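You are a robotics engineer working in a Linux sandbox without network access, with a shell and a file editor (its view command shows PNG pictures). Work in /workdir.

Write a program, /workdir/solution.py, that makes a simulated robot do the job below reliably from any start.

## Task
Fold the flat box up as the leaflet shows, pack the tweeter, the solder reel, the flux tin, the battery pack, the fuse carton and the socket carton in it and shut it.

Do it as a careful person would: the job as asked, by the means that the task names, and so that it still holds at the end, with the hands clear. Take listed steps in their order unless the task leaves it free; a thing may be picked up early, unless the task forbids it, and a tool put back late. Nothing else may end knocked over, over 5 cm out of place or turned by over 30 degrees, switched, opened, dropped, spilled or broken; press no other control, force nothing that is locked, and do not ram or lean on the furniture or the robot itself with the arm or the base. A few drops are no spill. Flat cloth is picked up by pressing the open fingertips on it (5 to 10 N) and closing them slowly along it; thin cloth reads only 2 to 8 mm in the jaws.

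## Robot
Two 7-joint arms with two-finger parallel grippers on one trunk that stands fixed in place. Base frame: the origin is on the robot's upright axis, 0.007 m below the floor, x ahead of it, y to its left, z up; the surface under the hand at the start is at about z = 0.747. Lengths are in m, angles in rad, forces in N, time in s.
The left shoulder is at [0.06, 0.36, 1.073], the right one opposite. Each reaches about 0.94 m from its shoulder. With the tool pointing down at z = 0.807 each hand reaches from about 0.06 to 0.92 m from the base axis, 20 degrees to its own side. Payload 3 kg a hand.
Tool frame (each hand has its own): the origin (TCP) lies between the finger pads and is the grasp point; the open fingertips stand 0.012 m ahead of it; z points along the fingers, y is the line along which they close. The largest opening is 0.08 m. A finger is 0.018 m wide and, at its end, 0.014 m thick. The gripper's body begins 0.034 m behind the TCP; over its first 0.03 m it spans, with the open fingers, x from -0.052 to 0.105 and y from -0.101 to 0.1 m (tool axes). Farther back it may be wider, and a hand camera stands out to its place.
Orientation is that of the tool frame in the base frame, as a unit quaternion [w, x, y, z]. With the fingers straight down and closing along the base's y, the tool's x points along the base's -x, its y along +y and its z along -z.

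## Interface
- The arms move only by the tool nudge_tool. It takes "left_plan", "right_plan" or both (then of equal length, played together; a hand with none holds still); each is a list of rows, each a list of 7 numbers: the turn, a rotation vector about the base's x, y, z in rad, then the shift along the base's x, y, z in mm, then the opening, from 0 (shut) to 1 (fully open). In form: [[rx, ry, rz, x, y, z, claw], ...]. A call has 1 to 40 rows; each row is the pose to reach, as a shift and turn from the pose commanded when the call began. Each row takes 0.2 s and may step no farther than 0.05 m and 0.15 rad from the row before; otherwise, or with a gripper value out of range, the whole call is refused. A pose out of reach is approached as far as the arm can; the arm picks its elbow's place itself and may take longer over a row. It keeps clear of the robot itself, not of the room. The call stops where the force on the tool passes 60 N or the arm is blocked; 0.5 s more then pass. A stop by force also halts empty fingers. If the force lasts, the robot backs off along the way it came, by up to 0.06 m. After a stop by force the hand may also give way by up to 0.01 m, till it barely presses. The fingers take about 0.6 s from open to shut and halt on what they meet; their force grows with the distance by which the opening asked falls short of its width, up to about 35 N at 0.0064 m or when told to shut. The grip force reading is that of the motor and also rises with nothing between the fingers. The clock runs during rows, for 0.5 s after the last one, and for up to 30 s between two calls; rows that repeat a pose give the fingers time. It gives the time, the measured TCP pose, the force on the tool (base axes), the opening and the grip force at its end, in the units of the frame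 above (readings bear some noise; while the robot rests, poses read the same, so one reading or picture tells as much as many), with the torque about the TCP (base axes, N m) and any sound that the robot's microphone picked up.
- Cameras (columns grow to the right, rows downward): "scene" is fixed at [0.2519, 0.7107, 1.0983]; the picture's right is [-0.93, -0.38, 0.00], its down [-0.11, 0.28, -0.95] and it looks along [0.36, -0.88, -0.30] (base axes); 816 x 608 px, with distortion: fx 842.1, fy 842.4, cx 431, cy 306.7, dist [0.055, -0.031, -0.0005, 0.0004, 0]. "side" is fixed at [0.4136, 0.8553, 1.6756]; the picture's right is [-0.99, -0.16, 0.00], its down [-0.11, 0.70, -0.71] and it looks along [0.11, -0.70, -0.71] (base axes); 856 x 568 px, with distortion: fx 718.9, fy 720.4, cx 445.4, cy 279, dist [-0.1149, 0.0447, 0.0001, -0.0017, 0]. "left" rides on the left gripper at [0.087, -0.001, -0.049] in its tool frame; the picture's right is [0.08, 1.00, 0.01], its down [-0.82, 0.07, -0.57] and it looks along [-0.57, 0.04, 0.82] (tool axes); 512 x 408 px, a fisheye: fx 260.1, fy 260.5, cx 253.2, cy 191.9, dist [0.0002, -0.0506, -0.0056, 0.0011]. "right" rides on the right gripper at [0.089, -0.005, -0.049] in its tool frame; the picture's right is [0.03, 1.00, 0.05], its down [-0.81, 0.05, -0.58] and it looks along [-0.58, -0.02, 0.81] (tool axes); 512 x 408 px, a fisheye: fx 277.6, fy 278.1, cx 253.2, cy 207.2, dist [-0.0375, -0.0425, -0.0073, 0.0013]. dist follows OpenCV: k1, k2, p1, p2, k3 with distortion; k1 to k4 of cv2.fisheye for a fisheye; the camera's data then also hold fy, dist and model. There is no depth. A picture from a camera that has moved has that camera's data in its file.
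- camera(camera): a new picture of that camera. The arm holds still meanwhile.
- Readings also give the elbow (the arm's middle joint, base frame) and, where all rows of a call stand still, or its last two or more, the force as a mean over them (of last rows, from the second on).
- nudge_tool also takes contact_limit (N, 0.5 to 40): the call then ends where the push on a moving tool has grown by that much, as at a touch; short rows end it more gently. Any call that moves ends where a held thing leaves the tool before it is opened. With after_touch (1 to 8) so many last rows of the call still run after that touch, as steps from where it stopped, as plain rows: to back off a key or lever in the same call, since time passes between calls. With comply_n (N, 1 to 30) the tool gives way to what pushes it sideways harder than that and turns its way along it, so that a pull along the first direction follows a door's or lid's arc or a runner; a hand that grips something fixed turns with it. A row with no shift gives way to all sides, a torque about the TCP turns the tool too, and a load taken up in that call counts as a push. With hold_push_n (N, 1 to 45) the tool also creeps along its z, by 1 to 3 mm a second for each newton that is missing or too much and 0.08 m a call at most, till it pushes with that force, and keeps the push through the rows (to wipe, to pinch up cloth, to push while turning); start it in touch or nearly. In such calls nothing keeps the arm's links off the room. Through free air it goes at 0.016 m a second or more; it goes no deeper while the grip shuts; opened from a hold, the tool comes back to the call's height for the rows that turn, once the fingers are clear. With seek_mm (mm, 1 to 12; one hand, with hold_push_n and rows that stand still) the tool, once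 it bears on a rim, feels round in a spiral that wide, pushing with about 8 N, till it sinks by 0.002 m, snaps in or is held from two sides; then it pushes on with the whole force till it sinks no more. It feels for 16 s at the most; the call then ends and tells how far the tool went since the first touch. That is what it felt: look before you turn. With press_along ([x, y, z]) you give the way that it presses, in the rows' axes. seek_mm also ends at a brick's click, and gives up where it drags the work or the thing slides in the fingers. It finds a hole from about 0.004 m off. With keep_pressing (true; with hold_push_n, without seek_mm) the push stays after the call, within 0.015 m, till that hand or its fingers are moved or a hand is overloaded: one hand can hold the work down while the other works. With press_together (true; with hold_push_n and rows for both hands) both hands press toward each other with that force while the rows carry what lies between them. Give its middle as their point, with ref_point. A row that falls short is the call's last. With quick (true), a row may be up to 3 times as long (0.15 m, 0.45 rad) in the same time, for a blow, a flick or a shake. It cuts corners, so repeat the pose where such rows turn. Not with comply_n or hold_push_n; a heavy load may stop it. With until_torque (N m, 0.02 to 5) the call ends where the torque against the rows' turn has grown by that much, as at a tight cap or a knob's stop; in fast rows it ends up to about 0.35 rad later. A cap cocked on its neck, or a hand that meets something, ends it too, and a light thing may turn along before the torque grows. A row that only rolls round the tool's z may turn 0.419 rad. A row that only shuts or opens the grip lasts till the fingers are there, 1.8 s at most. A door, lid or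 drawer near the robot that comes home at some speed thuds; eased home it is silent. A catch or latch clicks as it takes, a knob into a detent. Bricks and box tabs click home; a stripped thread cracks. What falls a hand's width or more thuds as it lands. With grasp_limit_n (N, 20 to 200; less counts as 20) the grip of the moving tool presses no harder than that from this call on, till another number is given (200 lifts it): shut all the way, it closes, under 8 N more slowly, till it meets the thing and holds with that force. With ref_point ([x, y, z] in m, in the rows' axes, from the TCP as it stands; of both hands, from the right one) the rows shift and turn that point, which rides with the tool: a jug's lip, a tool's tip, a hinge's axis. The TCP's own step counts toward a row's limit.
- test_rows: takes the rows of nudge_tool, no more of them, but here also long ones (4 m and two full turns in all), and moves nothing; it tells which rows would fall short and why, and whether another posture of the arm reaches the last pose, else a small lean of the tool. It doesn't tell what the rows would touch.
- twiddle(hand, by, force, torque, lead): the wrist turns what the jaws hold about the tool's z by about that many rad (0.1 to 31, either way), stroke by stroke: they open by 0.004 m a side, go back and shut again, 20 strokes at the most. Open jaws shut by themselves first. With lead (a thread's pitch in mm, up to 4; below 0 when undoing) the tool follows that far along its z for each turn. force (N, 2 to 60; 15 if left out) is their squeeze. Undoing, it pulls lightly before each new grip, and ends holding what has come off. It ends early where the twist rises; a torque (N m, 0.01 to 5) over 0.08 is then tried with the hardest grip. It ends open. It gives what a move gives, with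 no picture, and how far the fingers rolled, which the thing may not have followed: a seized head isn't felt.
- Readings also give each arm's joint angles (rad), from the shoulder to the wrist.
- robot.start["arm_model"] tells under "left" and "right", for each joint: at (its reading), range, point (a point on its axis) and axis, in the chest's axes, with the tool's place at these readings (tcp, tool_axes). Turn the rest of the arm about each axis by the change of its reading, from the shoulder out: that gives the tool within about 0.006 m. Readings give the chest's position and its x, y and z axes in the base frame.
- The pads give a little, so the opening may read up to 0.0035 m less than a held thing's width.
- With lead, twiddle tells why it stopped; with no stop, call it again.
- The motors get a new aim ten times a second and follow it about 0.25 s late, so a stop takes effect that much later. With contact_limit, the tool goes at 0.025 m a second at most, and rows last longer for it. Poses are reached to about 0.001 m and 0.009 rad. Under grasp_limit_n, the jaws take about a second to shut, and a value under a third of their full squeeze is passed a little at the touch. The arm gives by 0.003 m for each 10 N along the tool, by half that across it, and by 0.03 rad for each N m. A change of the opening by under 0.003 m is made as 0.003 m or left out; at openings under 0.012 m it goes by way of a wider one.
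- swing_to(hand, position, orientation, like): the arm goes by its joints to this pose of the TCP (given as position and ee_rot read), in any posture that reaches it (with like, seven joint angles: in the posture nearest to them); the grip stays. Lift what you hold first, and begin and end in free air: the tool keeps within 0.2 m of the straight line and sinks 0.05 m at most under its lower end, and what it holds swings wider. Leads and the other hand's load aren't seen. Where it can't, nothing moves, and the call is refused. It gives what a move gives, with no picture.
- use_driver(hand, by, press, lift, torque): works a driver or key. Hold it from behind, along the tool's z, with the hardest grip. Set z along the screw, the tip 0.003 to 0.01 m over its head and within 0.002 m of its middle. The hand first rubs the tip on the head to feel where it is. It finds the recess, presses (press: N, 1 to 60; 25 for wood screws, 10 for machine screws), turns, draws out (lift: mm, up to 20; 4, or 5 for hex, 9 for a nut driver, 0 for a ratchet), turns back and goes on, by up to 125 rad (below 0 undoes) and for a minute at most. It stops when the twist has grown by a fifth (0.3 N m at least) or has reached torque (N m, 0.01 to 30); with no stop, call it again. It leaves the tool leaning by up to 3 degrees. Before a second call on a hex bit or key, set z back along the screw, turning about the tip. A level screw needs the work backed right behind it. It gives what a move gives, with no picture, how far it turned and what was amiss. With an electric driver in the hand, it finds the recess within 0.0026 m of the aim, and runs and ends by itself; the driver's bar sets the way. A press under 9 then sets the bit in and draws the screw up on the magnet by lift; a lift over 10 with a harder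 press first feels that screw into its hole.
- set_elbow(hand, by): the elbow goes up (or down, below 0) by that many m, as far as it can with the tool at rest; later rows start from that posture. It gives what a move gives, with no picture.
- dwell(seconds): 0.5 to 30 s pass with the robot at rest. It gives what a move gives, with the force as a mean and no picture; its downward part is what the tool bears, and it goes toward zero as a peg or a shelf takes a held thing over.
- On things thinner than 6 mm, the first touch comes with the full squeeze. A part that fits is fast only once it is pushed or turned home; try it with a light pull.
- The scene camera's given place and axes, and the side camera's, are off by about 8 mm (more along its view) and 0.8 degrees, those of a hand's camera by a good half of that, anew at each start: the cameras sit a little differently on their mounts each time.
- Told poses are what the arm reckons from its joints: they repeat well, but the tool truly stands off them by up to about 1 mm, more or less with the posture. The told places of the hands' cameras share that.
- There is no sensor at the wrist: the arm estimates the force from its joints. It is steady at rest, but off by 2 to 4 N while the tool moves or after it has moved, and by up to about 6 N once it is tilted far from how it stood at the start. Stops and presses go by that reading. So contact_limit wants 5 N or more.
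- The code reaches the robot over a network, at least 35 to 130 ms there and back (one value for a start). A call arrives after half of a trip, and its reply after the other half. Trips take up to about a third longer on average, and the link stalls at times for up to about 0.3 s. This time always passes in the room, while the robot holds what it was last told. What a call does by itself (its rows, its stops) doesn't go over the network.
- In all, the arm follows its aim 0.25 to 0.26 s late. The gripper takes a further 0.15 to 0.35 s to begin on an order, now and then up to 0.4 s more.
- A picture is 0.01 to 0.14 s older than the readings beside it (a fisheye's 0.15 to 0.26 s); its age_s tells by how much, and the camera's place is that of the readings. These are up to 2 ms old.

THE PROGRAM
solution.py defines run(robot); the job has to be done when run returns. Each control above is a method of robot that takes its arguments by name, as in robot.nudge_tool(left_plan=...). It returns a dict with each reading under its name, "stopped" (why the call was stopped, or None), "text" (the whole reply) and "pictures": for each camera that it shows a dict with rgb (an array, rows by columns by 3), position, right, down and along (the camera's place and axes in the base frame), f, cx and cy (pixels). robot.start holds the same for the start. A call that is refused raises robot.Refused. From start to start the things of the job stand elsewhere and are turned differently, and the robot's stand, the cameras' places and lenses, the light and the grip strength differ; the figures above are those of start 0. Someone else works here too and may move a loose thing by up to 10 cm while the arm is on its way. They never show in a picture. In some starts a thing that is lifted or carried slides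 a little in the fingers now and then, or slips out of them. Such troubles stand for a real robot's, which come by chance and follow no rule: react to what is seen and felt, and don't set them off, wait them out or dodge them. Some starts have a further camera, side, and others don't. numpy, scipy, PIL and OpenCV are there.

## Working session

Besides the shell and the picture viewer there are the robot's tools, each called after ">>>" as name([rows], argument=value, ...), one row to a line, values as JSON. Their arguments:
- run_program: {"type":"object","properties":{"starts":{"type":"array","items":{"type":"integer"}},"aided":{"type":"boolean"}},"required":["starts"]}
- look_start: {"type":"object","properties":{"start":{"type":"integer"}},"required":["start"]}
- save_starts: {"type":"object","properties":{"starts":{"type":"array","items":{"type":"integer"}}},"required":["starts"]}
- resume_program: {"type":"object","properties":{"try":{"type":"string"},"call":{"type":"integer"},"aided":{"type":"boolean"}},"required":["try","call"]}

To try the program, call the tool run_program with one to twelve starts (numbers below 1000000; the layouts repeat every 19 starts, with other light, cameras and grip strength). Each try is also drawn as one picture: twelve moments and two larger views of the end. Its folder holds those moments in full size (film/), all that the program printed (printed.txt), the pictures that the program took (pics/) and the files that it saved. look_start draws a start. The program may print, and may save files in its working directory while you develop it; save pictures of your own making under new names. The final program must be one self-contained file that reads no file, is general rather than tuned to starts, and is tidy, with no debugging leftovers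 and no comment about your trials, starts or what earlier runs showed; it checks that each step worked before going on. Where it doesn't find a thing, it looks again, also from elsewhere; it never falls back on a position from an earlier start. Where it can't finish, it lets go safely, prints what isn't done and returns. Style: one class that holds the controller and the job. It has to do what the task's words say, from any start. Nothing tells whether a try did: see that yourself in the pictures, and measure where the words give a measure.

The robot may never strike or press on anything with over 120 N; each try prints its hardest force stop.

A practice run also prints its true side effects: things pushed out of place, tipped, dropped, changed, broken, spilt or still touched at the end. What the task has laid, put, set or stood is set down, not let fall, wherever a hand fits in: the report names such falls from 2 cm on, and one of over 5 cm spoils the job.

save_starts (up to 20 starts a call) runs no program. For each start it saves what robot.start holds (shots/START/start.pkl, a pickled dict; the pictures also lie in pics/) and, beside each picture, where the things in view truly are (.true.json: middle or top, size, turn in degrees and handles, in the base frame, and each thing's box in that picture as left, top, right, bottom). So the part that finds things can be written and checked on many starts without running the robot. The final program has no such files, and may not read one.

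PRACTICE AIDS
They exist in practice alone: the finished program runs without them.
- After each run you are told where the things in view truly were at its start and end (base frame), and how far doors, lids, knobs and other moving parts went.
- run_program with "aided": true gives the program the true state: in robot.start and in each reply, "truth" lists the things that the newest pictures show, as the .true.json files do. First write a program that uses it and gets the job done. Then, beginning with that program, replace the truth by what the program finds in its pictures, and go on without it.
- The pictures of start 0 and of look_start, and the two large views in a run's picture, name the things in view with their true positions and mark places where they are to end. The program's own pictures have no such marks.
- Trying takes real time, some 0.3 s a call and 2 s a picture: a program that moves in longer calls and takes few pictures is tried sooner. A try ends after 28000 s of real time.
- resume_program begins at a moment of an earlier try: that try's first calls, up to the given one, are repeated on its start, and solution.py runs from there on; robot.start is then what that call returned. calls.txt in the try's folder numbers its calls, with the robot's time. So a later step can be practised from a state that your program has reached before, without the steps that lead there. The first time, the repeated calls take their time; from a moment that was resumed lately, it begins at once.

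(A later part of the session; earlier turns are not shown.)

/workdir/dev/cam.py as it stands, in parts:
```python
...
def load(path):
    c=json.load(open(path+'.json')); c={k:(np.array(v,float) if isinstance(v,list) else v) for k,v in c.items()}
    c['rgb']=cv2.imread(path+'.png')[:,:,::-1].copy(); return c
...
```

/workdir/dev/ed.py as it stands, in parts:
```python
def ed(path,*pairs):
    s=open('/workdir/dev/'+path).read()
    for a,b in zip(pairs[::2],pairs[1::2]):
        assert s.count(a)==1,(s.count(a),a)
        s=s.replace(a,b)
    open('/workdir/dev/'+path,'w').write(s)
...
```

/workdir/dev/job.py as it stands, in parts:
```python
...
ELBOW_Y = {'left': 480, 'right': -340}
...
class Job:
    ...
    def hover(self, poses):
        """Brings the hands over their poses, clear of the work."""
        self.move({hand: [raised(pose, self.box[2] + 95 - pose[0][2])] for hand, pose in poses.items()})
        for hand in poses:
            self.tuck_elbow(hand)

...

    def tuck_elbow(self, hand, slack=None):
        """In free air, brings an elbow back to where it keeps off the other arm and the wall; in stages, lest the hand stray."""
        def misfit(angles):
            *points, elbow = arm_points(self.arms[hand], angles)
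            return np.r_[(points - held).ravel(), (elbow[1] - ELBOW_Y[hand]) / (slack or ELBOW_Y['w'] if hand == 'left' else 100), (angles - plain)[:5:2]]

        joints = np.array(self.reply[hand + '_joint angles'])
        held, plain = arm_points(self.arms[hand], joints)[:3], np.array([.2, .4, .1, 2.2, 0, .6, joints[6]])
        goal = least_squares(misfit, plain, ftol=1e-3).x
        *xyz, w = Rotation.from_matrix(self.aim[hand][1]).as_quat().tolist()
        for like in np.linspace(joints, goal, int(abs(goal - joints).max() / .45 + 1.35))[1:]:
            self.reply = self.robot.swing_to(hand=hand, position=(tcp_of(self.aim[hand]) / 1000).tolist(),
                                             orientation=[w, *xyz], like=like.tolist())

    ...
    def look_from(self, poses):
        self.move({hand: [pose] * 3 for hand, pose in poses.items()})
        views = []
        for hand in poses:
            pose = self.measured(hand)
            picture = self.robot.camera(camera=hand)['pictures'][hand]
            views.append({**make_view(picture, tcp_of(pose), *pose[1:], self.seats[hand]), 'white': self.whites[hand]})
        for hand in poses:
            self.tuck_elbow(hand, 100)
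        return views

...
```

```bash
cd /workdir/dev; sed -n 320,410p geo.py; echo ------; cat driver.py; echo -----; cat fake.py; echo ----; cat ed.py; cat tv.py; cat kin.py
```

```text
    ways = np.column_stack([cosd(angles), sind(angles)])
    extent = (hull @ ways.T).max(0)
    middle = 2 * extent @ ways / len(ways)
    extent = extent - ways @ middle - size[2] / 2 * abs(ways @ slant)
    radius = size[0] / 2 if disc else 2
    models = radius + (size[0] / 2 - radius) * abs(cosd(angles - yaws)) + (size[1] / 2 - radius) * abs(sind(angles - yaws))
    scales = np.clip(models @ extent / (models ** 2).sum(1), .88, 1.14)
    misfits = np.sqrt(np.mean((extent - scales[:, None] * models) ** 2, axis=1))
    best = misfits.argmin()
    return misfits[best], middle, yaws[best, 0], scales[best]


def fit_part(view, name, near, wood, others, span=125):
    """The frame and the size, as it lies, of a part that shows near this place and not at the others' places; or None."""
    hue, (length, width, height), disc, share = PARTS[name]
    faces = [((length, width, height), disc, share), ((length, height * (share if disc else 1), width), False, 1 - disc * .7),
             ((width, height, length), False, 1 - disc * .7)]
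    middle = near[:3] + height / 2 * Z
    top = colours(view, lattice(*[np.arange(-span, span)] * 2, [0])[:, :, 0] + middle)
    like = cv2.GaussianBlur(likeness(top, hue, wood), (0, 0), .8)
    like = cv2.morphologyEx(like, cv2.MORPH_TOPHAT, np.ones((61, 61)))
    whole = cv2.erode(np.uint8(np.isfinite(top[..., 0])), None, iterations=2, borderValue=0)
    fits = []
    peaks, count = ndimage.label((like == ndimage.maximum_filter(like, 41)) & (like > .15))
    for number, cut in product(range(1, count + 1), (.6, .8) if hue is None else (.3,)):
        peak = like[peaks == number][0]
        labels = ndimage.label(cv2.morphologyEx(np.uint8(like > cut * peak), cv2.MORPH_CLOSE, np.ones((5, 5))))[0]
        patch = labels == labels[peaks == number][0]
        hull = cv2.convexHull(np.argwhere(patch))[:, 0] - span + middle[:2]
        slant = (hull.mean(0) - view['at'][:2]) / (view['at'][2] - middle[2])
        for k, (size, round_face, shown) in enumerate(faces):
            misfit, place, yaw, scale = fit_silhouette(hull, slant * shown, size, round_face)
            place -= slant * (size[2] * (1 - shown / 2) - height / 2) * (not disc or round_face)
            if misfit < 2.5 and whole[patch].all() and all(np.linalg.norm(place - other[:2]) > 22 for other in others):
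                doubt = misfit + .4 * (k > 0) + np.linalg.norm(place - near[:2]) / 100 - 2 * peak
                fits.append((doubt, (np.r_[place, near[2], yaw], scale * np.maximum(size, height))))
    return min(fits, key=lambda fit: fit[0])[1] if fits else None


def find_rim(tops, through, heading, offsets, turns, half):
    """The straight line of strongest colour change near a given one: a point on it and its inward heading."""
    def strength(offset, by):
        inward = turn(Z, heading + by)
        line = through + inward[:, 0] * offset + np.outer(np.arange(-half, half, 8), inward[:, 1])
        cells = (line + np.multiply.outer([6, -6], inward[:, :1].T) - CELLS[0, 0])[..., 1::-1] / CELL
        light, tint = against(*np.concatenate([sample(top, cells) for top in tops], axis=1))
        steps = np.column_stack([light, 4 * tint])[np.isfinite(light)]
        return np.linalg.norm(np.median(steps, axis=0)) if len(steps) > 40 else 0

    offset, by = max(lattice(offsets, turns).reshape(-1, 2), key=lambda line: strength(*line))
    return through + turn(Z, heading + by)[:, 0] * offset, heading + by


def smooth_wood(top, where):
    """The colour that bare wood would have in each cell of this picture."""
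    x, y, _ = np.moveaxis(CELLS / 1000, -1, 0)
    where = where & np.isfinite(top[..., 0])
    x, y = np.clip(x, x[where].min(), x[where].max()), np.clip(y, y[where].min(), y[where].max())
    terms, logs = np.stack([x ** 0, x, y, x * x, x * y, y * y], -1), np.log(top + .02)
    fit = np.median(logs[where], axis=0)
    for _ in range(4):
        error = np.linalg.norm(logs - fit, axis=2)
        near = where & (error <= np.percentile(error[where], 75))
        fit = terms @ np.linalg.lstsq(terms[near], logs[near], rcond=None)[0]
    return np.exp(fit) - .02


def chart_bench(views, frame):
    """The wood's colour, the bench's frame at its front right corner, and how high things may stand on each cell."""
    blank = np.zeros(CELLS.shape[:2], np.uint8)
    marks = (to_base(frame, folded({})[0]) - CELLS[0, 0])[:, 1::-1] / CELL
    for name in PANELS:
        cv2.fillPoly(blank, [np.int32(np.round(marks[OWNER == name]))], 1)
    blank = morph(blank, cv2.MORPH_DILATE, 7) > 0
    tops = [np.where(blank[..., None], np.nan, colours(view, CELLS + [0, 0, frame[2]])) for view in views]

    front, heading = find_rim(tops, 255 * X, 0, np.arange(0, frame[0] - 310, 4), np.arange(-14, 15), 500)
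    deep = turn(Z, heading)[:, 0]
    end, _ = find_rim(tops, front + 220 * deep, heading + 90, np.arange(-780, -430, 4), [0], 200)
    bench = np.array([*(end - 220 * deep)[:2], frame[2], heading + 180])
    ahead, beyond, _ = np.moveaxis(to_frame(bench, CELLS), -1, 0)

    open_bench = (ahead < -8) & (beyond < -8) & ~blank
    wood = np.nanmedian(np.array(tops)[:, open_bench & (ahead > -380)], axis=(0, 1))
    even = [top / smooth_wood(top, open_bench & (ahead > -400)) * wood for top in tops]
    top = np.ma.median(np.ma.masked_invalid(even), axis=0).filled(np.nan)
    taken = open_bench & (unlike(top, wood) > 1)
    bulky = morph(morph(taken, cv2.MORPH_CLOSE, 3), cv2.MORPH_OPEN, 19)
    bulky = morph(morph(bulky, cv2.MORPH_DILATE, 11) * taken, cv2.MORPH_CLOSE, 15)
    heights = np.where((bulky > 0) | (beyond > 0), TALL, 16 * ndimage.binary_opening(taken, np.ones((2, 2))))
    return wood, bench, heights
------
import sys; sys.path.insert(0,'/workdir/dev')
from wrap import *
def run(robot):
    j=Dev(robot)
    try:
        j.go(0,1); print(j.bench,j.station); j.go(1)
    except RuntimeError as e: print(e)
-----
import sys,time; sys.path.insert(0,'/workdir/dev')
from kin import ARM,Rot,ST
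import os
import numpy as np
np.set_printoptions(precision=1,suppress=True,linewidth=200)
H=('left','right')
class Fake:
    """kinematics only"""
    class Refused(Exception): pass
    def __init__(s):
        s.q={'left':np.array([-.1,0,.3,2.3,0,.9,.2]),'right':np.array([-.1,0,.3,2.3,0,.9,.2])}
        s.P={h:ARM[h].fk(s.q[h])[:2] for h in H}; s.g={h:.08 for h in H}; s.t=0; s.reset(); s.start={**s.rep(),'arm_model':ST['arm_model']}
    def reset(s): s.m=dict(hand=(999,''),link=(999,''),jm=(999,''),err=(0,''),elb=(0,''))
    def rep(s):
        r={'stopped':None,'text':'','clock':s.t}
        for h in H:
            q=Rot.from_matrix(s.P[h][1]).as_quat(); r.update({h+'_position':s.P[h][0],h+'_ee_rot':[q[3],*q[:3]],h+'_finger_gap':s.g[h],h+'_joint angles':s.q[h],h+'_contact_force':[0,0,0]})
        return r
    def note(s,e):
        f=sys._getframe(2)
        while f.f_code.co_name in('move','work','nudge_tool'): f=f.f_back
        w=f'{f.f_code.co_name}:{f.f_lineno}'
        a,b=ARM['left'],ARM['right']; D=1000*(np.linalg.norm(a.spheres(s.q['left'])[:,None]-b.spheres(s.q['right'])[None],axis=2)-a.sr[:,None]-b.sr[None])
        for k,v in dict(hand=D[13:,13:].min(),link=min(D[:13].min(),D[:,:13].min()),jm=57.3*min(ARM[h].margin(s.q[h]) for h in H),err=-e*1000,elb=1000*b.fk(s.q['right'])[2][3][1]).items():
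            if round(v)<s.m[k][0]: s.m[k]=(round(v),w)
    def nudge_tool(s,**a):
        P0=dict(s.P); hs=[h for h in H if h+'_plan' in a]; prev={h:np.zeros(7) for h in hs}
        for i in range(len(a[hs[0]+'_plan'])):
            e=0
            for h in hs:
                r=np.array(a[h+'_plan'][i]); assert np.linalg.norm(r[3:6]-prev[h][3:6])<=50 and (Rot.from_rotvec(r[:3])*Rot.from_rotvec(prev[h][:3]).inv()).magnitude()<=.15; prev[h]=r
                s.P[h]=(P0[h][0]+r[3:6]/1000,Rot.from_rotvec(r[:3]).as_matrix()@P0[h][1]); s.g[h]=r[6]*.08
                s.q[h],x=ARM[h].step(s.q[h],*s.P[h],it=8); e=max(e,x)
            s.note(e); s.t+=.2
        s.t+=.65; return s.rep()
    def dwell(s,seconds): s.t+=seconds; return s.rep()
    def swing_to(s,hand,position,orientation,like):
        q0=s.q[hand]; s.q[hand],e=ARM[hand].line(np.array(like,float),np.array(position),Rot.from_quat([*orientation[1:],orientation[0]]).as_matrix()); d=1000*(ARM[hand].fk((q0+s.q[hand])/2)[0]-position); s.dev=max(getattr(s,'dev',0),np.linalg.norm(d)); (np.linalg.norm(d)>22+(position[2]*1000-850)/3 and print(hand,round(position[2]*1000-752),d.round(),np.degrees(q0).round().astype(int).tolist(),np.degrees(s.q[hand]).round().astype(int).tolist())); s.t+=3; s.swings=getattr(s,'swings',0)+1; return s.rep()
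from job import *
class Dry(Job):
    def look_from(s,poses):
        s.move({h:[p] for h,p in poses.items()})
        for h in poses: s.tuck_elbow(h)
        return []
import job
job.ELBOW_Y.update(eval(os.environ.get('E','{}')))
job.fit_box=lambda v,f,a,*k,**kw:(f,a); job.agreement=lambda *a:1; job.support=lambda *a:np.ones(1)
if __name__=='__main__':
    worst={}
    for box in eval(sys.argv[1]):
        r=Fake(); j=Dry(r); j.box=np.array([box[0],box[1],740,box[2]],float); j.fore,j.aft=HANDS if cosd(box[2])<0 else HANDS[::-1]
        j.look_around(); j.inspect()
        for n,f,*a in j.steps()[2:]:
            if 'pack' in n: continue
            if 'moving' in n: j.box[0]=max(j.box[0],min(j.box[0]+75,560)); j.inspect(); continue
            if len(sys.argv)>2 and not any(w in n for w in sys.argv[2:]): continue
            r.reset(); a[1](*a[2:]); j.inspect()
            for k,v in r.m.items(): worst.setdefault(n,{}).setdefault(k,[]).append(v)
    print('swings',r.swings,r.dev)
    lim=dict(hand=25,link=28,jm=8,err=-1,elb=-385)
    for n,m in worst.items(): print(n[-12:],*[f'{k}={[a for a,b in v]}@{min(v)[1]}' for k,v in m.items() if min(v)[0]<lim[k]])
----
def ed(path,*pairs):
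    s=open('/workdir/dev/'+path).read()
    for a,b in zip(pairs[::2],pairs[1::2]):
        assert s.count(a)==1,(s.count(a),a)
        s=s.replace(a,b)
    open('/workdir/dev/'+path,'w').write(s)
def put(path,text):
    """replace the functions or methods defined in text by name; a new one goes after the one before it"""
    import re
    s=open('/workdir/dev/'+path).read(); text=text.strip('\n'); ind=re.match(' *',text).group(); end=None
    for blk in re.split(r'\n+(?=%sdef )'%ind,text):
        name=re.match(r' *def (\w+)',blk).group(1)
        m=re.search(r'^%sdef %s\(.*(\n+%s .*)*'%(ind,name,ind),s,re.M)
        if m: a,b=m.span()
        else: a=b=end; blk=('\n\n' if ind else '\n\n\n')+blk
        s=s[:a]+blk+s[b:]; end=a+len(blk)
    open('/workdir/dev/'+path,'w').write(s)
def cut(path,*names):
    import re
    s=open('/workdir/dev/'+path).read()
    for name in names:
        m=re.search(r'^( *)def %s\(.*(\n+\1 .*)*\n+'%name,s,re.M); s=s[:m.start()]+s[m.end():]
    open('/workdir/dev/'+path,'w').write(s)
import sys,pickle,glob,json,time,warnings; sys.path.insert(0,'/workdir/dev'); warnings.simplefilter('ignore')
from geo import *
np.set_printoptions(precision=1,suppress=True,linewidth=200)
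def truth(n):
    T={}
    for f in glob.glob(f'/workdir/shots/{n}/pics/*.true.json'): T.update({t['name']:t for t in json.load(open(f))['things']})
    return T
def loadviews(d):
    seat={h:np.zeros(6) for h in HANDS}; V=[]
    for h,pic,r in pickle.load(open(d+'/views.pkl','rb')):
        q=r[h+'_ee_rot']; V.append(make_view(pic,np.array(r[h+'_position'])*1000,Rotation.from_quat([*q[1:],q[0]]).as_matrix(),r[h+'_finger_gap']*1000,seat[h]))
    return V,seat
def tframe(n):
    b=truth(n)['flat box']; return np.array([b['centre'][0]*1000,b['centre'][1]*1000,(b['centre'][2]*1000-1.5+b['foot_top_z'][0]*1000+b['foot_top_z'][1]*1000-3)/3,b['yaw']])
def whiten(V,f):
    P=to_base(f,lattice(np.linspace(-80,80,9),np.linspace(-160,260,20),[3])[:,:,0])
    for v in V: v['white']=np.nanmedian([sample(w['rgb'],project(w,P)) for w in V if w['seat'] is v['seat']],axis=(0,1,2))
def startviews(n):
    r=pickle.load(open(f'/workdir/shots/{n}/start.pkl','rb')); V=[]
    for h in HANDS:
        q=r[h+'_ee_rot']; V.append(make_view(r['pictures'][h],np.array(r[h+'_position'])*1000,Rotation.from_quat([*q[1:],q[0]]).as_matrix(),80,np.zeros(6)))
    return V
SHOTS=sorted(int(d.split('/')[-1]) for d in glob.glob('/workdir/shots/*'))
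def sheet(ims,cols,out='a'):
    ims=[np.clip(np.nan_to_num(i),0,255).astype(np.uint8) for i in ims]; ims=[i if i.ndim==3 else np.dstack([i]*3) for i in ims]; ims+=[0*ims[0]]*(-len(ims)%cols)
    cv2.imwrite(f'/workdir/dev/{out}.png',np.vstack([np.hstack(ims[i:i+cols]) for i in range(0,len(ims),cols)])[:,:,::-1])
def state(p):
    D=pickle.load(open(p if p.startswith('/') else f'/workdir/runs/{p}.pkl','rb'))
    for v in D['views']: v['rgb']=np.float32(v['rgb']); v['grey']=v['rgb'].mean(2)
    return D
import numpy as np, pickle
from scipy.spatial.transform import Rotation as Rot
ST=pickle.load(open('/workdir/shots/0/start.pkl','rb'))
def rodr(a,t):
    K=np.array([[0,-a[2],a[1]],[a[2],0,-a[0]],[-a[1],a[0],0]]); return np.eye(3)+np.sin(t)*K+(1-np.cos(t))*K@K
class Arm:
    def __init__(s,h):
        m=ST['arm_model'][h]; c=np.array([0,0,1.073]); s.h=h
        s.at=np.array(m['at']); s.rng=np.array(m['range']); s.pt=np.array(m['point'])+c; s.ax=np.array(m['axis']); s.ax/=np.linalg.norm(s.ax,axis=1)[:,None]
        s.tcp=np.array(m['tcp'])+c; s.R=Rot.from_matrix(np.array(m['tool_axes']).T).as_matrix()
        W=s.pt[4]; z5=s.ax[4]*np.sign(s.ax[4]@(W-s.pt[3])); m=1 if h=='left' else -1; y5=-m*s.ax[5]*np.sign(s.ax[5][1]); tz=s.R[:,2]
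        x6=s.pt[6]-W; x6-=tz*(x6@tz); x6/=np.linalg.norm(x6)
        S=[(3,s.pt[3]+y5*.05,.06),(3,s.pt[3]-y5*.05,.06),(4,W-z5*.3,.06),
           (4,W+y5*.055,.055),(4,W+y5*.078,.055),(4,W-z5*.22,.06),(4,W+y5*.05-z5*.18,.05),(4,W+y5*.08-z5*.13,.033),(4,W+y5*.09-z5*.08,.033),
           (5,W-y5*.0,.055),(5,W+x6*.088-tz*.04,.052),(5,W+x6*.088+tz*.01,.052)]
        T=lambda x,y,z:s.tcp+s.R@np.array([x,m*y,z])
        S+=[(6,T(0,0,-.135),.047),(6,T(0,.06,-.122),.03)]
        S+=[(6,T(0,y,z),r) for y in(-.075,-.04,0,.04,.075) for z,r in((-.085,.031),(-.058,.026))]
        S+=[(6,T(.094,0,-.059),.02),(6,T(.06,0,-.08),.012),(6,T(0,0,-.02),.018),(6,T(0,0,0),.013)]
        s.sl=np.array([a for a,b,c in S]); s.sp=np.array([b for a,b,c in S]); s.sr=np.array([c for a,b,c in S])
    def fk(s,q):
        R=np.eye(3); t=np.zeros(3); P=[];A=[];Rs=[];ts=[]
        for i in range(7):
            P.append(R@s.pt[i]+t); A.append(R@s.ax[i])
            r=rodr(s.ax[i],q[i]-s.at[i]); t=t+R@(s.pt[i]-r@s.pt[i]); R=R@r; Rs.append(R); ts.append(t)
        s.Rs,s.ts=np.array(Rs),np.array(ts)
        return R@s.tcp+t,R@s.R,np.array(P),np.array(A)
    def spheres(s,q):
        s.fk(q); return np.einsum('nij,nj->ni',s.Rs[s.sl],s.sp)+s.ts[s.sl]
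    def step(s,q,p,R,it=6,pull=0.):
        q=q.copy()
        for _ in range(it):
            p0,R0,P,A=s.fk(q); e=np.r_[p-p0,.3*Rot.from_matrix(R@R0.T).as_rotvec()]
            if np.linalg.norm(e)<2e-4: break
            J=np.vstack([np.cross(A,p0-P).T,.3*A.T]); 
            dq=J.T@np.linalg.solve(J@J.T+1e-4*np.eye(6),e)
            lim=(q+dq<s.rng[:,0])|(q+dq>s.rng[:,1])
            if lim.any(): J[:,lim]=0; dq=J.T@np.linalg.solve(J@J.T+1e-4*np.eye(6),e)
            q=np.clip(q+dq*min(1,.3/np.abs(dq).max()),s.rng[:,0],s.rng[:,1])
        return q,np.linalg.norm(e)
    def line(s,q,p,R):
        p0,R0,_,_=s.fk(q); rv=Rot.from_matrix(R@R0.T).as_rotvec(); n=int(max(np.linalg.norm(p-p0)/.05,np.linalg.norm(rv)/.2))+1
        for k in range(1,n+1): q,e=s.step(q,p0+(p-p0)*k/n,Rot.from_rotvec(rv*k/n).as_matrix()@R0,3 if k<n else 12)
        return q,e
    def margin(s,q): return min((q-s.rng[:,0]).min(),(s.rng[:,1]-q).min())
ARM={h:Arm(h) for h in('left','right')}
def clear(ql,qr,full=False):
    a,b=ARM['left'],ARM['right']; D=np.linalg.norm(a.spheres(ql)[:,None]-b.spheres(qr)[None],axis=2)-a.sr[:,None]-b.sr[None]
    return (D.min(),np.unravel_index(D.argmin(),D.shape)) if full else D.min()
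```

```bash
cd /workdir/dev; python - <<'E'
from ed import *
ed('job.py',"def tuck_elbow(self, hand, slack=None):","def tuck_elbow(self, hand):",
"(slack or ELBOW_Y['w'] if hand == 'left' else 100)","100",
"self.tuck_elbow(hand, 100)","self.tuck_elbow(hand)")
ed('fake.py',"job.ELBOW_Y.update(eval(os.environ.get('E','{}')))\n","")
ed('driver.py',"except RuntimeError as e","except (RuntimeError,TimeoutError) as e")
import pickle,numpy as np
m=pickle.load(open('/workdir/shots/0/start.pkl','rb'))['arm_model']
print(np.degrees(m['left']['range']).round(),np.degrees(m['right']['range']).round())
E
python fake.py "[(509,30,185),(429,30,175),(561,30,180),(509,-80,0)]"; cp driver.py ../solution.py
```

```text
[[-164.  164.]
 [ -99.   99.]
 [-164.  164.]
 [   6.  174.]
 [-164.  164.]
 [ -33.  179.]
 [-209.  119.]] [[-164.  164.]
 [ -99.   99.]
 [-164.  164.]
 [   6.  174.]
 [-164.  164.]
 [ -33.  179.]
 [-209.  119.]]
left 220 [-4. 12. 79.] [1, 17, 28, 119, 164, -33, -206] [-135, -13, 164, 121, 164, -33, -209]
left 95 [27. -3. 78.] [-120, -5, 164, 151, 164, -11, -209] [-35, 34, 80, 148, 123, -31, -182]
left 95 [ 95. -31.  75.] [-35, 34, 80, 148, 123, -31, -182] [-110, 8, 147, 172, 22, 11, -79]
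left 95 [-31.  34. -47.] [-110, 8, 147, 172, 22, 11, -79] [-29, -20, 78, 166, 70, 29, -112]
left 95 [-15.   1. -15.] [9, 35, 41, 121, -29, 27, -26] [-11, 53, 63, 118, -61, 41, -8]
left 95 [-12.  -2. -20.] [13, 34, 16, 108, 0, 34, -64] [-16, 47, 48, 106, -37, 41, -41]
swings 54 23.812324073453834
he near side link=[25, 26, 23, 26]@raise_edge:536 jm=[14, 6, 21, 27]@fold_side:553
the far side link=[42, 43, 41, 22]@raise_edge:536 jm=[15, 5, 21, 26]@fold_side:560
ides upright link=[63, -34, 63, 40]@look_from:42 jm=[21, 0, 26, 31]@look_from:42 err=[0, -91, 0, 0]@look_from:42
ar front ear link=[7, 94, 46, 81]@fold_ear:592 jm=[13, 0, 21, 10]@hover:202 err=[0, -98, 0, 0]@hover:202
ar front ear
e front wall
ear back ear link=[70, 80, 74, 27]@fold_ear:592
far back ear
he back wall
 out the lid
he near wing link=[29, 36, 28, 11]@raise_edge:536 jm=[31, 25, 34, 7]@fold_side:553
the far wing link=[13, 26, 9, 37]@raise_edge:536 jm=[31, 25, 33, 7]@fold_side:553
ing the flap elb=[-347, -391, -338, -341]@raise_edge:536
ting the lid link=[27, 33, 29, 36]@look_from:42 jm=[17, 5, 16, 11]@shut:719
```

>>> run_program(starts=[18,6,13], aided=true)

```text
start 18: the program ran to its end; ended at 940 s after 507 calls; force stops 6, the hardest at 66 N; side effects: none; picture: runs/062_start18/film.png
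truly, at the start (base frame, m): flat box middle [0.567, 0.058, 0.739], turned 137.0 degrees; tweeter middle [0.49, 0.313, 0.748], turned 67.0 degrees; flat box inside top [0.566, 0.057, 0.74], turned 137.0 degrees; solder reel middle [0.658, -0.327, 0.747], turned -33.0 degrees; flux tin middle [0.739, -0.335, 0.746], turned -22.0 degrees; battery pack middle [0.755, 0.306, 0.745], turned -126.0 degrees; fuse carton middle [0.659, 0.33, 0.746], turned 45.0 degrees; socket carton middle [0.495, -0.378, 0.748], turned 42.0 degrees; flat box left lid wing middle [0.507, -0.167, 0.739], turned to 0.0 degrees (shut 90.0, open 0.0); flat box left back ear middle [0.583, -0.099, 0.739], turned to 0.0 degrees (shut 90.0, open 0.0); flat box right front ear middle [0.552, 0.217, 0.739], turned to -0.0 degrees (shut 90.0, open 0.0); blue jack plug middle [0.565, 0.419, 0.744], turned 172.0 degrees; flat box inner wall middle [0.673, 0.172, 0.739], turned to -0.0 degrees (shut 90.0, open 0.0); flat box lid middle [0.429, -0.091, 0.739], turned to -0.0 degrees (shut 90.0, open 0.0); flat box wall top middle [0.656, 0.153, 0.739], turned to -0.0 degrees (shut 90.0, open 0.0); flat box left side middle [0.654, -0.023, 0.739], turned to 0.0 degrees (shut 90.0, open 0.0)
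truly, at the end (base frame, m): flat box middle [0.502, 0.048, 0.739], turned -174.0 degrees; tweeter middle [0.489, 0.352, 0.748], turned 75.0 degrees; flat box inside top [0.502, 0.047, 0.74], turned -174.0 degrees; solder reel middle [0.658, -0.327, 0.747], turned -33.0 degrees; flux tin middle [0.739, -0.335, 0.746], turned -22.0 degrees; battery pack middle [0.755, 0.306, 0.745], turned -126.0 degrees; fuse carton middle [0.659, 0.33, 0.746], turned 45.0 degrees; socket carton middle [0.495, -0.378, 0.748], turned 42.0 degrees; flat box wall top middle [0.494, 0.126, 0.784], turned to 88.0 degrees (shut 90.0, open 0.0); flat box inner wall middle [0.495, 0.123, 0.762], turned to 91.1 degrees (shut 90.0, open 0.0); flat box front wall middle [0.494, 0.13, 0.761], turned to 89.3 degrees (shut 90.0, open 0.0); flat box right front ear middle [0.427, 0.12, 0.762], turned to 89.6 degrees (shut 90.0, open 0.0); flat box left front ear middle [0.562, 0.133, 0.762], turned to 89.6 degrees (shut 90.0, open 0.0); flat box right side middle [0.406, 0.039, 0.761], turned to 89.2 degrees (shut 90.0, open 0.0); flat box left side middle [0.599, 0.058, 0.761], turned to 89.2 degrees (shut 90.0, open 0.0); flat box lid flap middle [0.524, -0.171, 0.89], turned to -0.0 degrees (shut 90.0, open 0.0)
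truly, parts that move: flat box left lid wing turns from 90 (shut) to 0 (open) degrees: 0 at the start, -3.1 to 3.1 on the way, 2.1 at the end; flat box left back ear turns from 90 (shut) to 0 (open) degrees: 0 at the start, -19.3 to 157.7 on the way, 90.5 at the end; flat box right front ear turns from 90 (shut) to 0 (open) degrees: -0 at the start, -20.8 to 138.9 on the way, 89.6 at the end; flat box inner wall turns from 90 (shut) to 0 (open) degrees: -0 at the start, -0 to 108.7 on the way, 91.1 at the end; flat box lid turns from 90 (shut) to 0 (open) degrees: -0 at the start, -0 to 0.4 on the way, 0.3 at the end; flat box wall top turns from 90 (shut) to 0 (open) degrees: -0 at the start, -0 to 96.7 on the way, 88 at the end; flat box left side turns from 90 (shut) to 0 (open) degrees: 0 at the start, 0 to 144.6 on the way, 89.2 at the end; flat box right side turns from 90 (shut) to 0 (open) degrees: 0 at the start, 0 to 145.3 on the way, 89.2 at the end
[ 465.5 -616.   737.4  185. ] [509.   30.  737.4 185. ]
Setback in raising the back wall: stopped in row 5 (left hand): the force on the tool passed its limit at 60 N (the readings are from after the stop); the commanded pose is now the measured one
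Setback in raising the back wall: stopped in row 6 (left hand): the force on the tool passed its limit at 60 N (the readings are from after the stop); the commanded pose is now the measured one
Setback in raising the back wall: stopped in row 5 (left hand): the force on the tool passed its limit at 60 N (the readings are from after the stop); the commanded pose is now the measured one
Setback in raising the back wall: stopped in row 8 (left hand): the force on the tool passed its limit at 63 N (the readings are from after the stop); the commanded pose is now the measured one
Setback in raising the back wall: stopped in row 7 (left hand): the force on the tool passed its limit at 63 N (the readings are from after the stop); the commanded pose is now the measured one
Setback in raising the back wall: stopped in row 8 (left hand): the force on the tool passed its limit at 66 N (the readings are from after the stop); the commanded pose is now the measured one
raising the back wall failed

start 6: the program ran to its end; ended at 146 s after 97 calls; force stops 0; side effects: pressed on wallx- with the arm or base; picture: runs/062_start6/film.png
truly, at the start (base frame, m): flat box middle [0.477, -0.091, 0.751], turned 160.0 degrees; tweeter middle [0.518, -0.49, 0.761], turned -19.0 degrees; flat box inside top [0.476, -0.092, 0.753], turned 160.0 degrees; solder reel middle [0.521, 0.14, 0.759], turned 51.0 degrees; flux tin middle [0.355, -0.452, 0.758], turned -35.0 degrees; battery pack middle [0.656, 0.144, 0.758], turned -45.0 degrees; fuse carton middle [0.471, 0.292, 0.759], turned -41.0 degrees; socket carton middle [0.631, -0.309, 0.76], turned 160.0 degrees; flat box wall top middle [0.522, 0.032, 0.751], turned to -0.0 degrees (shut 90.0, open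 0.0); flat box inner wall middle [0.53, 0.055, 0.751], turned to 0.0 degrees (shut 90.0, open 0.0); flat box front wall middle [0.513, 0.007, 0.751], turned to -0.0 degrees (shut 90.0, open 0.0); flat box right front ear middle [0.402, 0.051, 0.751], turned to -0.0 degrees (shut 90.0, open 0.0); flat box left lid wing middle [0.508, -0.322, 0.751], turned to 0.0 degrees (shut 90.0, open 0.0); flat box lid middle [0.406, -0.281, 0.751], turned to -0.0 degrees (shut 90.0, open 0.0); flat box lid flap middle [0.374, -0.37, 0.751], turned to 0.0 degrees (shut 90.0, open 0.0); flat box right side middle [0.365, -0.049, 0.751], turned to 0.0 degrees (shut 90.0, open 0.0)
truly, at the end (base frame, m): flat box middle [0.477, -0.091, 0.751], turned 160.0 degrees; tweeter middle [0.518, -0.49, 0.761], turned -19.0 degrees; flat box inside top [0.476, -0.093, 0.753], turned 160.0 degrees; solder reel middle [0.552, 0.248, 0.759], turned 98.0 degrees; flux tin middle [0.563, -0.412, 0.758], turned -21.0 degrees; battery pack middle [0.656, 0.144, 0.758], turned -45.0 degrees; fuse carton middle [0.475, 0.304, 0.759], turned -8.0 degrees; socket carton middle [0.631, -0.309, 0.76], turned 160.0 degrees; flat box inner wall middle [0.53, 0.055, 0.751], turned to 0.0 degrees (shut 90.0, open 0.0); flat box lid flap middle [0.374, -0.371, 0.751], turned to 0.0 degrees (shut 90.0, open 0.0); flat box wall top middle [0.522, 0.031, 0.751], turned to 0.0 degrees (shut 90.0, open 0.0); flat box front wall middle [0.513, 0.007, 0.751], turned to 0.0 degrees (shut 90.0, open 0.0); flat box lid middle [0.406, -0.282, 0.751], turned to 0.0 degrees (shut 90.0, open 0.0); flat box left front ear middle [0.625, -0.032, 0.751], turned to 0.0 degrees (shut 90.0, open 0.0); flat box left lid wing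 middle [0.508, -0.322, 0.751], turned to 0.0 degrees (shut 90.0, open 0.0); flat box right front ear middle [0.402, 0.05, 0.751], turned to 0.0 degrees (shut 90.0, open 0.0)
truly, parts that move: flat box wall top turns from 90 (shut) to 0 (open) degrees: -0 at the start, -0 to -0 on the way, 0 at the end; flat box inner wall turns from 90 (shut) to 0 (open) degrees: 0 at the start, 0 to 0 on the way, 0 at the end; flat box front wall turns from 90 (shut) to 0 (open) degrees: -0 at the start, -0 to -0 on the way, 0 at the end; flat box right front ear turns from 90 (shut) to 0 (open) degrees: -0 at the start, -0 to -0 on the way, 0 at the end; flat box left lid wing turns from 90 (shut) to 0 (open) degrees: 0 at the start, 0 to 0 on the way, 0 at the end; flat box lid turns from 90 (shut) to 0 (open) degrees: -0 at the start, -0 to -0 on the way, 0 at the end; flat box lid flap turns from 90 (shut) to 0 (open) degrees: 0 at the start, 0 to 0 on the way, 0 at the end; flat box right side turns from 90 (shut) to 0 (open) degrees: 0 at the start, 0 to 0 on the way, 0 at the end
[ 286.4 -583.6  750.1  176. ] [429.3  30.  750.1 176. ]
Setback in moving the box within reach: out of reach
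Setback in moving the box within reach: stopped in row 4 (right hand): the arm was blocked (forearm on something outside); the commanded pose is now the measured one
Setback in moving the box within reach: stopped in row 3 (right hand): the arm was blocked (forearm on something outside); the commanded pose is now the measured one
Setback in moving the box within reach: stopped in row 2 (right hand): the arm was blocked (forearm on something outside); the commanded pose is now the measured one
Setback in moving the box within reach: stopped in row 3 (right hand): the arm was blocked (forearm on something outside); the commanded pose is now the measured one
Setback in moving the box within reach: stopped in row 3 (right hand): the arm was blocked (forearm on something outside); the commanded pose is now the measured one
Setback in moving the box within reach: stopped in row 2 (right hand): the arm was blocked (forearm on something outside); the commanded pose is now the measured one
moving the box within reach failed

start 13: the program ran to its end; ended at 774 s after 434 calls; force stops 7, the hardest at 61 N; side effects: none; picture: runs/062_start13/film.png
truly, at the start (base frame, m): flat box middle [0.555, 0.038, 0.732], turned -12.0 degrees; tweeter middle [0.694, -0.28, 0.742], turned 163.0 degrees; flat box inside top [0.555, 0.04, 0.733], turned -12.0 degrees; solder reel middle [0.801, 0.329, 0.741], turned -79.0 degrees; flux tin middle [0.443, 0.279, 0.74], turned 2.0 degrees; battery pack middle [0.51, 0.425, 0.739], turned 175.0 degrees; fuse carton middle [0.558, -0.332, 0.74], turned 123.0 degrees; socket carton middle [0.635, -0.416, 0.741], turned 57.0 degrees; flat box left lid wing middle [0.491, 0.263, 0.732], turned to 0.0 degrees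 (shut 90.0, open 0.0); flat box lid middle [0.597, 0.237, 0.732], turned to 0.0 degrees (shut 90.0, open 0.0); flat box lid flap middle [0.617, 0.33, 0.732], turned to 0.0 degrees (shut 90.0, open 0.0); flat box right front ear middle [0.649, -0.091, 0.732], turned to -0.0 degrees (shut 90.0, open 0.0); flat box inner wall middle [0.523, -0.114, 0.732], turned to 0.0 degrees (shut 90.0, open 0.0); flat box left back ear middle [0.46, 0.165, 0.732], turned to 0.0 degrees (shut 90.0, open 0.0); flat box wall top middle [0.528, -0.089, 0.732], turned to -0.0 degrees (shut 90.0, open 0.0); flat box back wall middle [0.577, 0.14, 0.732], turned to -0.0 degrees (shut 90.0, open 0.0)
truly, at the end (base frame, m): flat box middle [0.508, -0.138, 0.732], turned 6.0 degrees; tweeter middle [0.712, -0.279, 0.742], turned 160.0 degrees; flat box inside top [0.508, -0.136, 0.734], turned 6.0 degrees; solder reel middle [0.801, 0.329, 0.741], turned -79.0 degrees; flux tin middle [0.419, 0.447, 0.74], turned 29.0 degrees; battery pack middle [0.51, 0.425, 0.739], turned 175.0 degrees; fuse carton middle [0.711, -0.363, 0.74], turned 180.0 degrees; socket carton middle [0.635, -0.416, 0.741], turned 57.0 degrees; flat box wall top middle [0.516, -0.216, 0.777], turned to 88.2 degrees (shut 90.0, open 0.0); flat box inner wall middle [0.516, -0.212, 0.755], turned to 90.9 degrees (shut 90.0, open 0.0); flat box front wall middle [0.516, -0.219, 0.755], turned to 89.3 degrees (shut 90.0, open 0.0); flat box right front ear middle [0.584, -0.209, 0.755], turned to 89.6 degrees (shut 90.0, open 0.0); flat box left front ear middle [0.448, -0.222, 0.755], turned to 89.6 degrees (shut 90.0, open 0.0); flat box right lid wing middle [0.596, 0.078, 0.732], turned to 1.1 degrees (shut 90.0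, open 0.0); flat box right side middle [0.605, -0.128, 0.755], turned to 89.2 degrees (shut 90.0, open 0.0); flat box left side middle [0.412, -0.147, 0.755], turned to 89.2 degrees (shut 90.0, open 0.0)
truly, parts that move: flat box left lid wing turns from 90 (shut) to 0 (open) degrees: 0 at the start, 0 to 0.4 on the way, 0.4 at the end; flat box lid turns from 90 (shut) to 0 (open) degrees: 0 at the start, -0.1 to 0.2 on the way, 0 at the end; flat box lid flap turns from 90 (shut) to 0 (open) degrees: 0 at the start, 0 to 0.1 on the way, 0.1 at the end; flat box right front ear turns from 90 (shut) to 0 (open) degrees: -0 at the start, -15.5 to 137.2 on the way, 89.6 at the end; flat box inner wall turns from 90 (shut) to 0 (open) degrees: 0 at the start, 0 to 109 on the way, 90.9 at the end; flat box left back ear turns from 90 (shut) to 0 (open) degrees: 0 at the start, -12 to 159.7 on the way, 91.9 at the end; flat box wall top turns from 90 (shut) to 0 (open) degrees: -0 at the start, -0 to 98.3 on the way, 88.2 at the end; flat box back wall turns from 90 (shut) to 0 (open) degrees: -0 at the start, -0.1 to 0.1 on the way, -0 at the end
[ 468.7 -540.6  731.   186. ] [509.3 -90.  731.  366. ]
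Setback in raising the back wall: stopped in row 8 (right hand): the force on the tool passed its limit at 60 N (the readings are from after the stop); the commanded pose is now the measured one
Setback in raising the back wall: stopped in row 5 (right hand): the force on the tool passed its limit at 60 N (the readings are from after the stop); the commanded pose is now the measured one
Setback in raising the back wall: stopped in row 5 (right hand): the force on the tool passed its limit at 60 N (the readings are from after the stop); the commanded pose is now the measured one
Setback in raising the back wall: stopped in row 6 (right hand): the force on the tool passed its limit at 60 N (the readings are from after the stop); the commanded pose is now the measured one
Setback in raising the back wall: stopped in row 4 (right hand): the force on the tool passed its limit at 60 N (the readings are from after the stop); the commanded pose is now the measured one
Setback in raising the back wall: stopped in row 4 (right hand): the force on the tool passed its limit at 60 N (the readings are from after the stop); the commanded pose is now the measured one
Setback in raising the back wall: stopped in row 5 (right hand): the force on the tool passed its limit at 61 N (the readings are from after the stop); the commanded pose is now the measured one
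raising the back wall failed
```

```bash
cd /workdir/dev; cat ../runs/062_start18/rep.txt | cut -c1-170; echo; cat ../runs/062_start6/rep.txt | cut -c1-200| head -20
```

```text
25 33s #0 1.00 b[0. 2. 2.] y-0 
47 74s #1 1.00 b[1. 1. 2.] y-0 
74 125s #2 1.00 b[1. 2. 2.] y-0 s+=46/44
103 179s #3 1.00 b[1. 2. 2.] y-0 s-=50/49
119 210s #4 0.96 b[2. 1. 2.] y-0 be-=-6/0 fe+=-7/0 s-=83/82 s+=84/82 be+=-7/0 fe-=-6/0
208 383s #5 0.88 b[1. 2. 2.] y-0 fe+=80/72 s+=77/82
225 415s #6 0.85 b[1. 2. 2.] y-0 fe-=79/81
  ! 282 fold_front ['heard: click, click']
290 527s #7 0.95 b[1. 2. 2.] y-0 fe+=90/86 in=99/77 to=80/62 s-=89/87 s+=89/87 fr=90/85 fe-=90/86
308 562s #8 0.96 b[0. 2. 2.] y-0 be+=92/93
326 596s #9 0.96 b[1. 2. 2.] y-0 be-=91/90
  ! 339 raise_edge ['stopped in row 5 (left hand): the force on the tool passed its limit at 60 N (the readings']
  ! 358 raise_edge ['stopped in row 6 (left hand): the force on the tool passed its limit at 60 N (the readings']
  ! 411 raise_edge ['stopped in row 5 (left hand): the force on the tool passed its limit at 60 N (the readings']
  ! 430 raise_edge ['stopped in row 8 (left hand): the force on the tool passed its limit at 63 N (the readings']
  ! 450 raise_edge ['stopped in row 7 (left hand): the force on the tool passed its limit at 63 N (the readings']
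  ! 483 raise_edge ['stopped in row 8 (left hand): the force on the tool passed its limit at 66 N (the readings']
507 940s #10 0.00 b[ 1. -0. 2.] y0 in=91/77 to=88/62

24 32s #0 0.99 b[-1. 0. 1.] y0 
  ! 84 hover ['right hand out of reach, approached as far as the arm can: row 12 (row 12: the arm would m']
  ! 85 rise ['right hand out of reach, approached as far as the arm can: row 4 (row 4: the arm would mee']
  ! 86 look_from ['the right forearm leant on something, up to 32 N', 'stopped in row 4 (right hand): the arm was blocked (forearm on something outside); the com']
  ! 88 look_from ['the right forearm leant on something, up to 36 N', 'stopped in row 3 (right hand): the arm was blocked (forearm on something outside); the com']
  ! 90 look_from ['the right forearm leant on something, up to 25 N', 'stopped in row 2 (right hand): the arm was blocked (forearm on something outside); the com']
  ! 92 look_from ['the right forearm leant on something, up to 95 N', 'hardest press of base, trunk or arm so far: 94 N', 'stopped in row 3 (right hand): the arm was blocked (forearm on something outs
  ! 93 rise ['hardest press of base, trunk or arm so far: 94 N']
  ! 94 look_from ['the right forearm leant on something, up to 26 N', 'hardest press of base, trunk or arm so far: 94 N', 'stopped in row 3 (right hand): the arm was blocked (forearm on something outs
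  ! 95 rise ['the right forearm leant on something, up to 5 N', 'hardest press of base, trunk or arm so far: 94 N']
  ! 96 look_from ['the right forearm leant on something, up to 102 N', 'hardest press of base, trunk or arm so far: 101 N', 'stopped in row 2 (right hand): the arm was blocked (forearm on something ou
  ! 97 rise ['hardest press of base, trunk or arm so far: 101 N']
97 146s #1 0.00 b[0. 0. 1.] y0 
```

```bash
cd /workdir/dev; ./L 062_start18 119 208 | head -60; echo; ./L 062_start18 226 290
```

```text
120 hover:202 r[-0 60 95] f[1 0 -0] b[2 1 2] y-0
123 pin:510 r[-0 59 5] f[7 5 21] g79 b[1 1 2] y-0
124 hover:202 l[124 -120 95] f[0 0 -2] g0 r[-1 59 5] f[6 4 20] g79 b[1 1 2] y-0
128 fold_ear:592 l[59 -59 24] f[-1 0 -1] g0 r[-1 59 5] f[4 3 19] g79 b[1 1 2] y-0 fe+=139 s+=86
129 fold_ear:593 r[-2 59 5] f[4 3 19] g79 b[-0 1 2] y-0
130 fold_ear:594 l[66 -106 84] f[0 -0 -3] g0 r[-2 59 5] f[3 3 19] g79 b[-0 1 2] y-0 fe+=80 s+=81
131 rise:214 l[66 -106 110] f[-0 0 -2] g10 r[-0 60 110] f[0 1 -2] b[-0 1 2] y-0
135 hover:202 r[1 59 95] f[0 1 -1] b[1 2 2] y-0
138 pin:510 r[-1 60 5] f[5 3 19] g79 b[1 2 2] y-0
139 hover:202 l[124 -121 96] f[1 -0 -1] g0 r[-1 60 5] f[5 3 19] g79 b[1 2 2] y-0
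142 fold_ear:592 l[59 -58 25] f[-2 -0 -1] g0 r[-1 59 5] f[4 2 19] g79 b[1 2 2] y-0 fe+=136
143 fold_ear:593 r[-1 59 5] f[4 2 19] g79 b[1 1 2] y-0
144 fold_ear:594 l[66 -106 84] f[-1 0 -2] g0 r[-1 59 5] f[3 2 18] g79 b[1 1 2] y-0 fe+=80 s+=79
145 rise:214 l[65 -106 110] f[1 0 -1] g10 r[1 60 110] f[1 0 -2] b[1 1 2] y-0
149 hover:202 r[0 60 95] f[0 1 -0] b[1 1 2] y-0
152 pin:510 r[-0 59 5] f[7 1 21] g79 b[1 1 2] y-0
153 hover:202 l[124 -121 95] f[1 0 -1] g0 r[-1 59 5] f[7 1 21] g79 b[1 1 2] y-0
157 fold_ear:592 l[60 -59 24] f[-0 0 0] g0 r[-1 59 5] f[5 1 21] g79 b[0 1 2] y-0 fe+=136
158 fold_ear:593 r[-1 59 5] f[4 1 21] g79 b[0 1 2] y-0
159 fold_ear:594 l[66 -106 84] f[-0 -1 -0] g0 r[-1 59 5] f[4 1 20] g79 b[0 1 2] y-0 fe+=80
160 rise:214 l[65 -106 110] f[1 1 -2] g10 r[0 60 110] f[1 0 -1] b[0 1 2] y-0
164 hover:202 r[1 60 95] f[0 0 -1] b[1 2 2] y-0
167 pin:510 r[-0 60 5] f[8 4 23] g79 b[1 2 2] y-0
168 hover:202 l[124 -121 95] f[1 1 -0] g0 r[-1 60 5] f[7 3 23] g79 b[1 2 2] y-0
172 fold_ear:592 l[60 -59 25] f[1 -1 -2] g0 r[-1 59 5] f[5 2 22] g79 b[0 2 2] y-0 fe+=135
173 fold_ear:593 r[-1 59 5] f[5 2 22] g79 b[0 2 2] y-0
174 fold_ear:594 l[65 -106 84] f[-0 0 -1] g0 r[-2 59 5] f[4 2 22] g79 b[0 2 2] y-0 fe+=80 s+=78
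175 rise:214 l[65 -106 110] f[0 1 -0] g10 r[0 60 110] f[1 1 -2] b[0 2 2] y-0
179 hover:202 r[0 60 95] f[0 -0 -1] b[1 2 2] y-1
182 pin:510 r[-0 60 5] f[7 2 22] g79 b[1 2 2] y-1
183 hover:202 l[124 -121 95] f[1 1 -0] g0 r[-1 60 5] f[6 2 21] g79 b[1 1 2] y-1
186 fold_ear:592 l[60 -59 24] f[0 -1 -1] g0 r[-1 60 5] f[5 1 21] g79 b[0 1 2] y-1 fe+=136
187 fold_ear:593 r[-1 60 5] f[5 1 21] g79 b[0 1 2] y0
188 fold_ear:594 l[66 -105 84] f[-0 1 -1] g0 r[-2 59 5] f[4 1 21] g79 b[0 1 2] y0 fe+=80
189 rise:214 l[66 -106 110] f[-0 -0 -0] g10 r[-0 60 109] f[-0 0 -2] b[0 1 2] y0
193 hover:202 r[-0 59 94] f[1 1 -1] b[1 1 2] y0
196 pin:510 r[-0 60 5] f[6 3 21] g79 b[1 1 2] y0
197 hover:202 l[124 -121 96] f[1 -1 -1] g0 r[-1 60 5] f[7 3 22] g79 b[1 1 2] y0
201 fold_ear:592 l[59 -58 24] f[-2 0 0] g0 r[-1 60 5] f[4 2 21] g79 b[1 1 2] y0 fe+=136
202 fold_ear:593 r[-1 60 5] f[4 2 20] g79 b[1 1 2] y0
203 fold_ear:594 l[66 -106 84] f[1 -1 0] g0 r[-1 60 5] f[3 2 19] g79 b[-0 1 2] y0 fe+=80
204 rise:214 l[65 -105 110] f[1 -1 -0] g10 r[0 60 110] f[-0 -0 -2] b[-0 1 2] y0

226 hover:202 r[-0 60 95] f[-1 -0 -0] b[1 2 2] y-0
229 pin:510 r[-0 60 5] f[8 3 21] g79 b[1 2 2] y-0
230 hover:202 l[0 -209 96] f[2 1 1] g22 r[-0 60 5] f[8 3 21] g79 b[1 2 2] y-0
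234 raise_edge:534 l[0 -199 2] f[3 -9 1] g21 r[-1 60 5] f[6 2 19] g79 b[0 2 2] y-0
235 raise_edge:536 l[5 -199 2] f[2 -4 1] g22 r[-2 60 5] f[5 4 20] g79 b[0 3 2] y-0 fr=3
236 raise_edge:536 l[5 -197 2] f[4 -6 1] g21 r[-2 61 5] f[5 6 21] g79 b[-1 3 2] y-0 in=3 to=3 fr=5
237 raise_edge:541 l[1 -134 80] f[1 -2 -2] g22 r[-2 61 5] f[4 4 19] g79 b[-1 3 2] y-0 fe+=82 in=8 to=9 fr=64 fe-=83
238 fold_front:607 l[-1 -94 47] f[9 -17 19] g78 r[-3 61 5] f[2 4 18] g79 b[-1 3 2] y-0 fe+=107 in=28 to=50 fr=93 fe-=106
239 fold_front:608 l[-2 -90 45] f[3 -10 15] g79 r[1 200 101] f[0 -1 -2] b[-2 6 2] y-0 to=56
240 fold_front:610 l[-2 -65 37] f[-2 2 7] g35 b[-3 12 2] y-0 fe+=93 in=38 to=84 s-=88 s+=88 fr=90 fe-=93
241 fold_front:610 l[-1 -64 25] f[2 3 5] g35 b[-3 12 2] y-0 fe+=90 in=46 to=97 fr=88 fe-=90
242 fold_front:610 l[-1 -68 18] f[2 3 3] g30 b[-3 2 2] y-0 in=51 s-=90 s+=90
243 fold_front:610 l[-1 -72 16] f[4 3 13] g22 b[-2 1 2] y-0 in=62
244 fold_front:610 l[-1 -73 17] f[6 5 12] g19 b[-2 -0 2] y-0 in=76 to=85 fr=90
245 fold_front:613 l[-1 -75 17] f[4 6 12] g19 b[-3 -1 2] y-0
246 fold_front:616 l[-1 -75 17] f[8 4 25] g19 b[-3 -1 2] y-0
247 fold_front:616 l[-2 -75 16] f[10 3 32] g19 b[-3 -1 2] y-0 in=78
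248 fold_front:616 l[-2 -74 14] f[10 3 35] g20 b[-3 -1 2] y-0
249 fold_front:616 l[-3 -74 12] f[8 4 35] g20 b[-3 -1 2] y-0 in=80 to=83
250 fold_front:616 l[-3 -74 10] f[7 3 36] g20 b[-3 -1 2] y-0
251 fold_front:616 l[-4 -74 9] f[7 3 37] g20 b[-3 -1 2] y-0
252 fold_front:616 l[-4 -74 7] f[4 2 37] g20 b[-3 -1 2] y-0 in=82
253 fold_front:617 l[-0 -78 10] f[2 1 2] g20 b[0 -4 4] y1 t1 in=85 to=81 fr=88
254 fold_front:618 l[0 -78 37] f[2 1 0] b[0 -5 2] y1 fe+=82 in=48 to=53 s-=84 s+=84 fr=52 fe-=82
255 rise:214 l[0 -78 110] f[2 -0 1] r[-0 200 110] f[1 -1 -2] b[0 -5 2] y1
260 hover:202 r[-0 60 95] f[-0 1 -1] b[0 2 2] y0
264 pin:510 r[-0 60 5] f[7 3 22] g79 b[0 2 2] y0
265 hover:202 l[1 -188 95] f[1 0 -1] r[-1 60 5] f[6 2 21] g79 b[0 2 2] y0
269 fold_front:607 l[0 -88 41] f[3 -0 4] r[-1 60 5] f[4 1 20] g79 b[0 2 2] y0 fe+=102 in=53 to=56 fr=78 fe-=103
270 fold_front:608 r[0 200 100] f[1 -2 -2] b[0 2 2] y0 fe+=100 to=58 s-=87 s+=87 fe-=102
271 fold_front:610 l[0 -68 33] f[1 -1 2] g35 b[0 1 2] y0 fe+=89 in=63 to=62 fr=85 fe-=89
272 fold_front:610 l[-0 -67 22] f[1 2 1] g35 b[-1 1 2] y0 in=68 to=72 fr=87
273 fold_front:610 l[0 -69 16] f[1 2 3] g30 b[-1 0 2] y0 in=75 to=76
274 fold_front:610 l[-0 -74 13] f[2 2 3] g20 b[-1 0 2] y0 in=86 to=79
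275 fold_front:610 l[-0 -77 13] f[1 1 3] g15 b[-1 -2 2] y0 in=98 to=73 fr=90
276 fold_front:613 l[0 -78 13] f[1 1 5] g12 b[-1 -2 2] y0 fe+=91 in=105 to=69 fe-=91
277 fold_front:616 l[-0 -79 12] f[6 -2 16] g10 b[-1 -2 2] y0 in=109
278 fold_front:616 l[-1 -79 11] f[9 -4 24] g10 b[-1 -2 2] y0
279 fold_front:616 l[-2 -79 8] f[4 -3 22] g9 b[-1 -1 2] y0 in=105 to=75
280 fold_front:616 l[-2 -79 8] f[6 -4 28] g9 b[-1 -1 2] y0
281 fold_front:616 l[-2 -79 8] f[8 -5 33] g9 b[-1 -1 2] y0 in=102 to=78 s+=89
282 fold_front:616 l[-2 -79 7] f[11 -6 38] g9 b[-1 -1 2] y0 in=100 to=80 s-=89
283 fold_front:617 l[0 -78 9] f[2 2 1] g9 b[1 0 4] y0 t1
284 fold_front:618 l[-0 -78 37] f[3 1 1] b[1 0 2] y0
285 rise:214 l[0 -78 110] f[2 1 1] r[0 200 110] f[1 0 -2] b[1 0 2] y0
```

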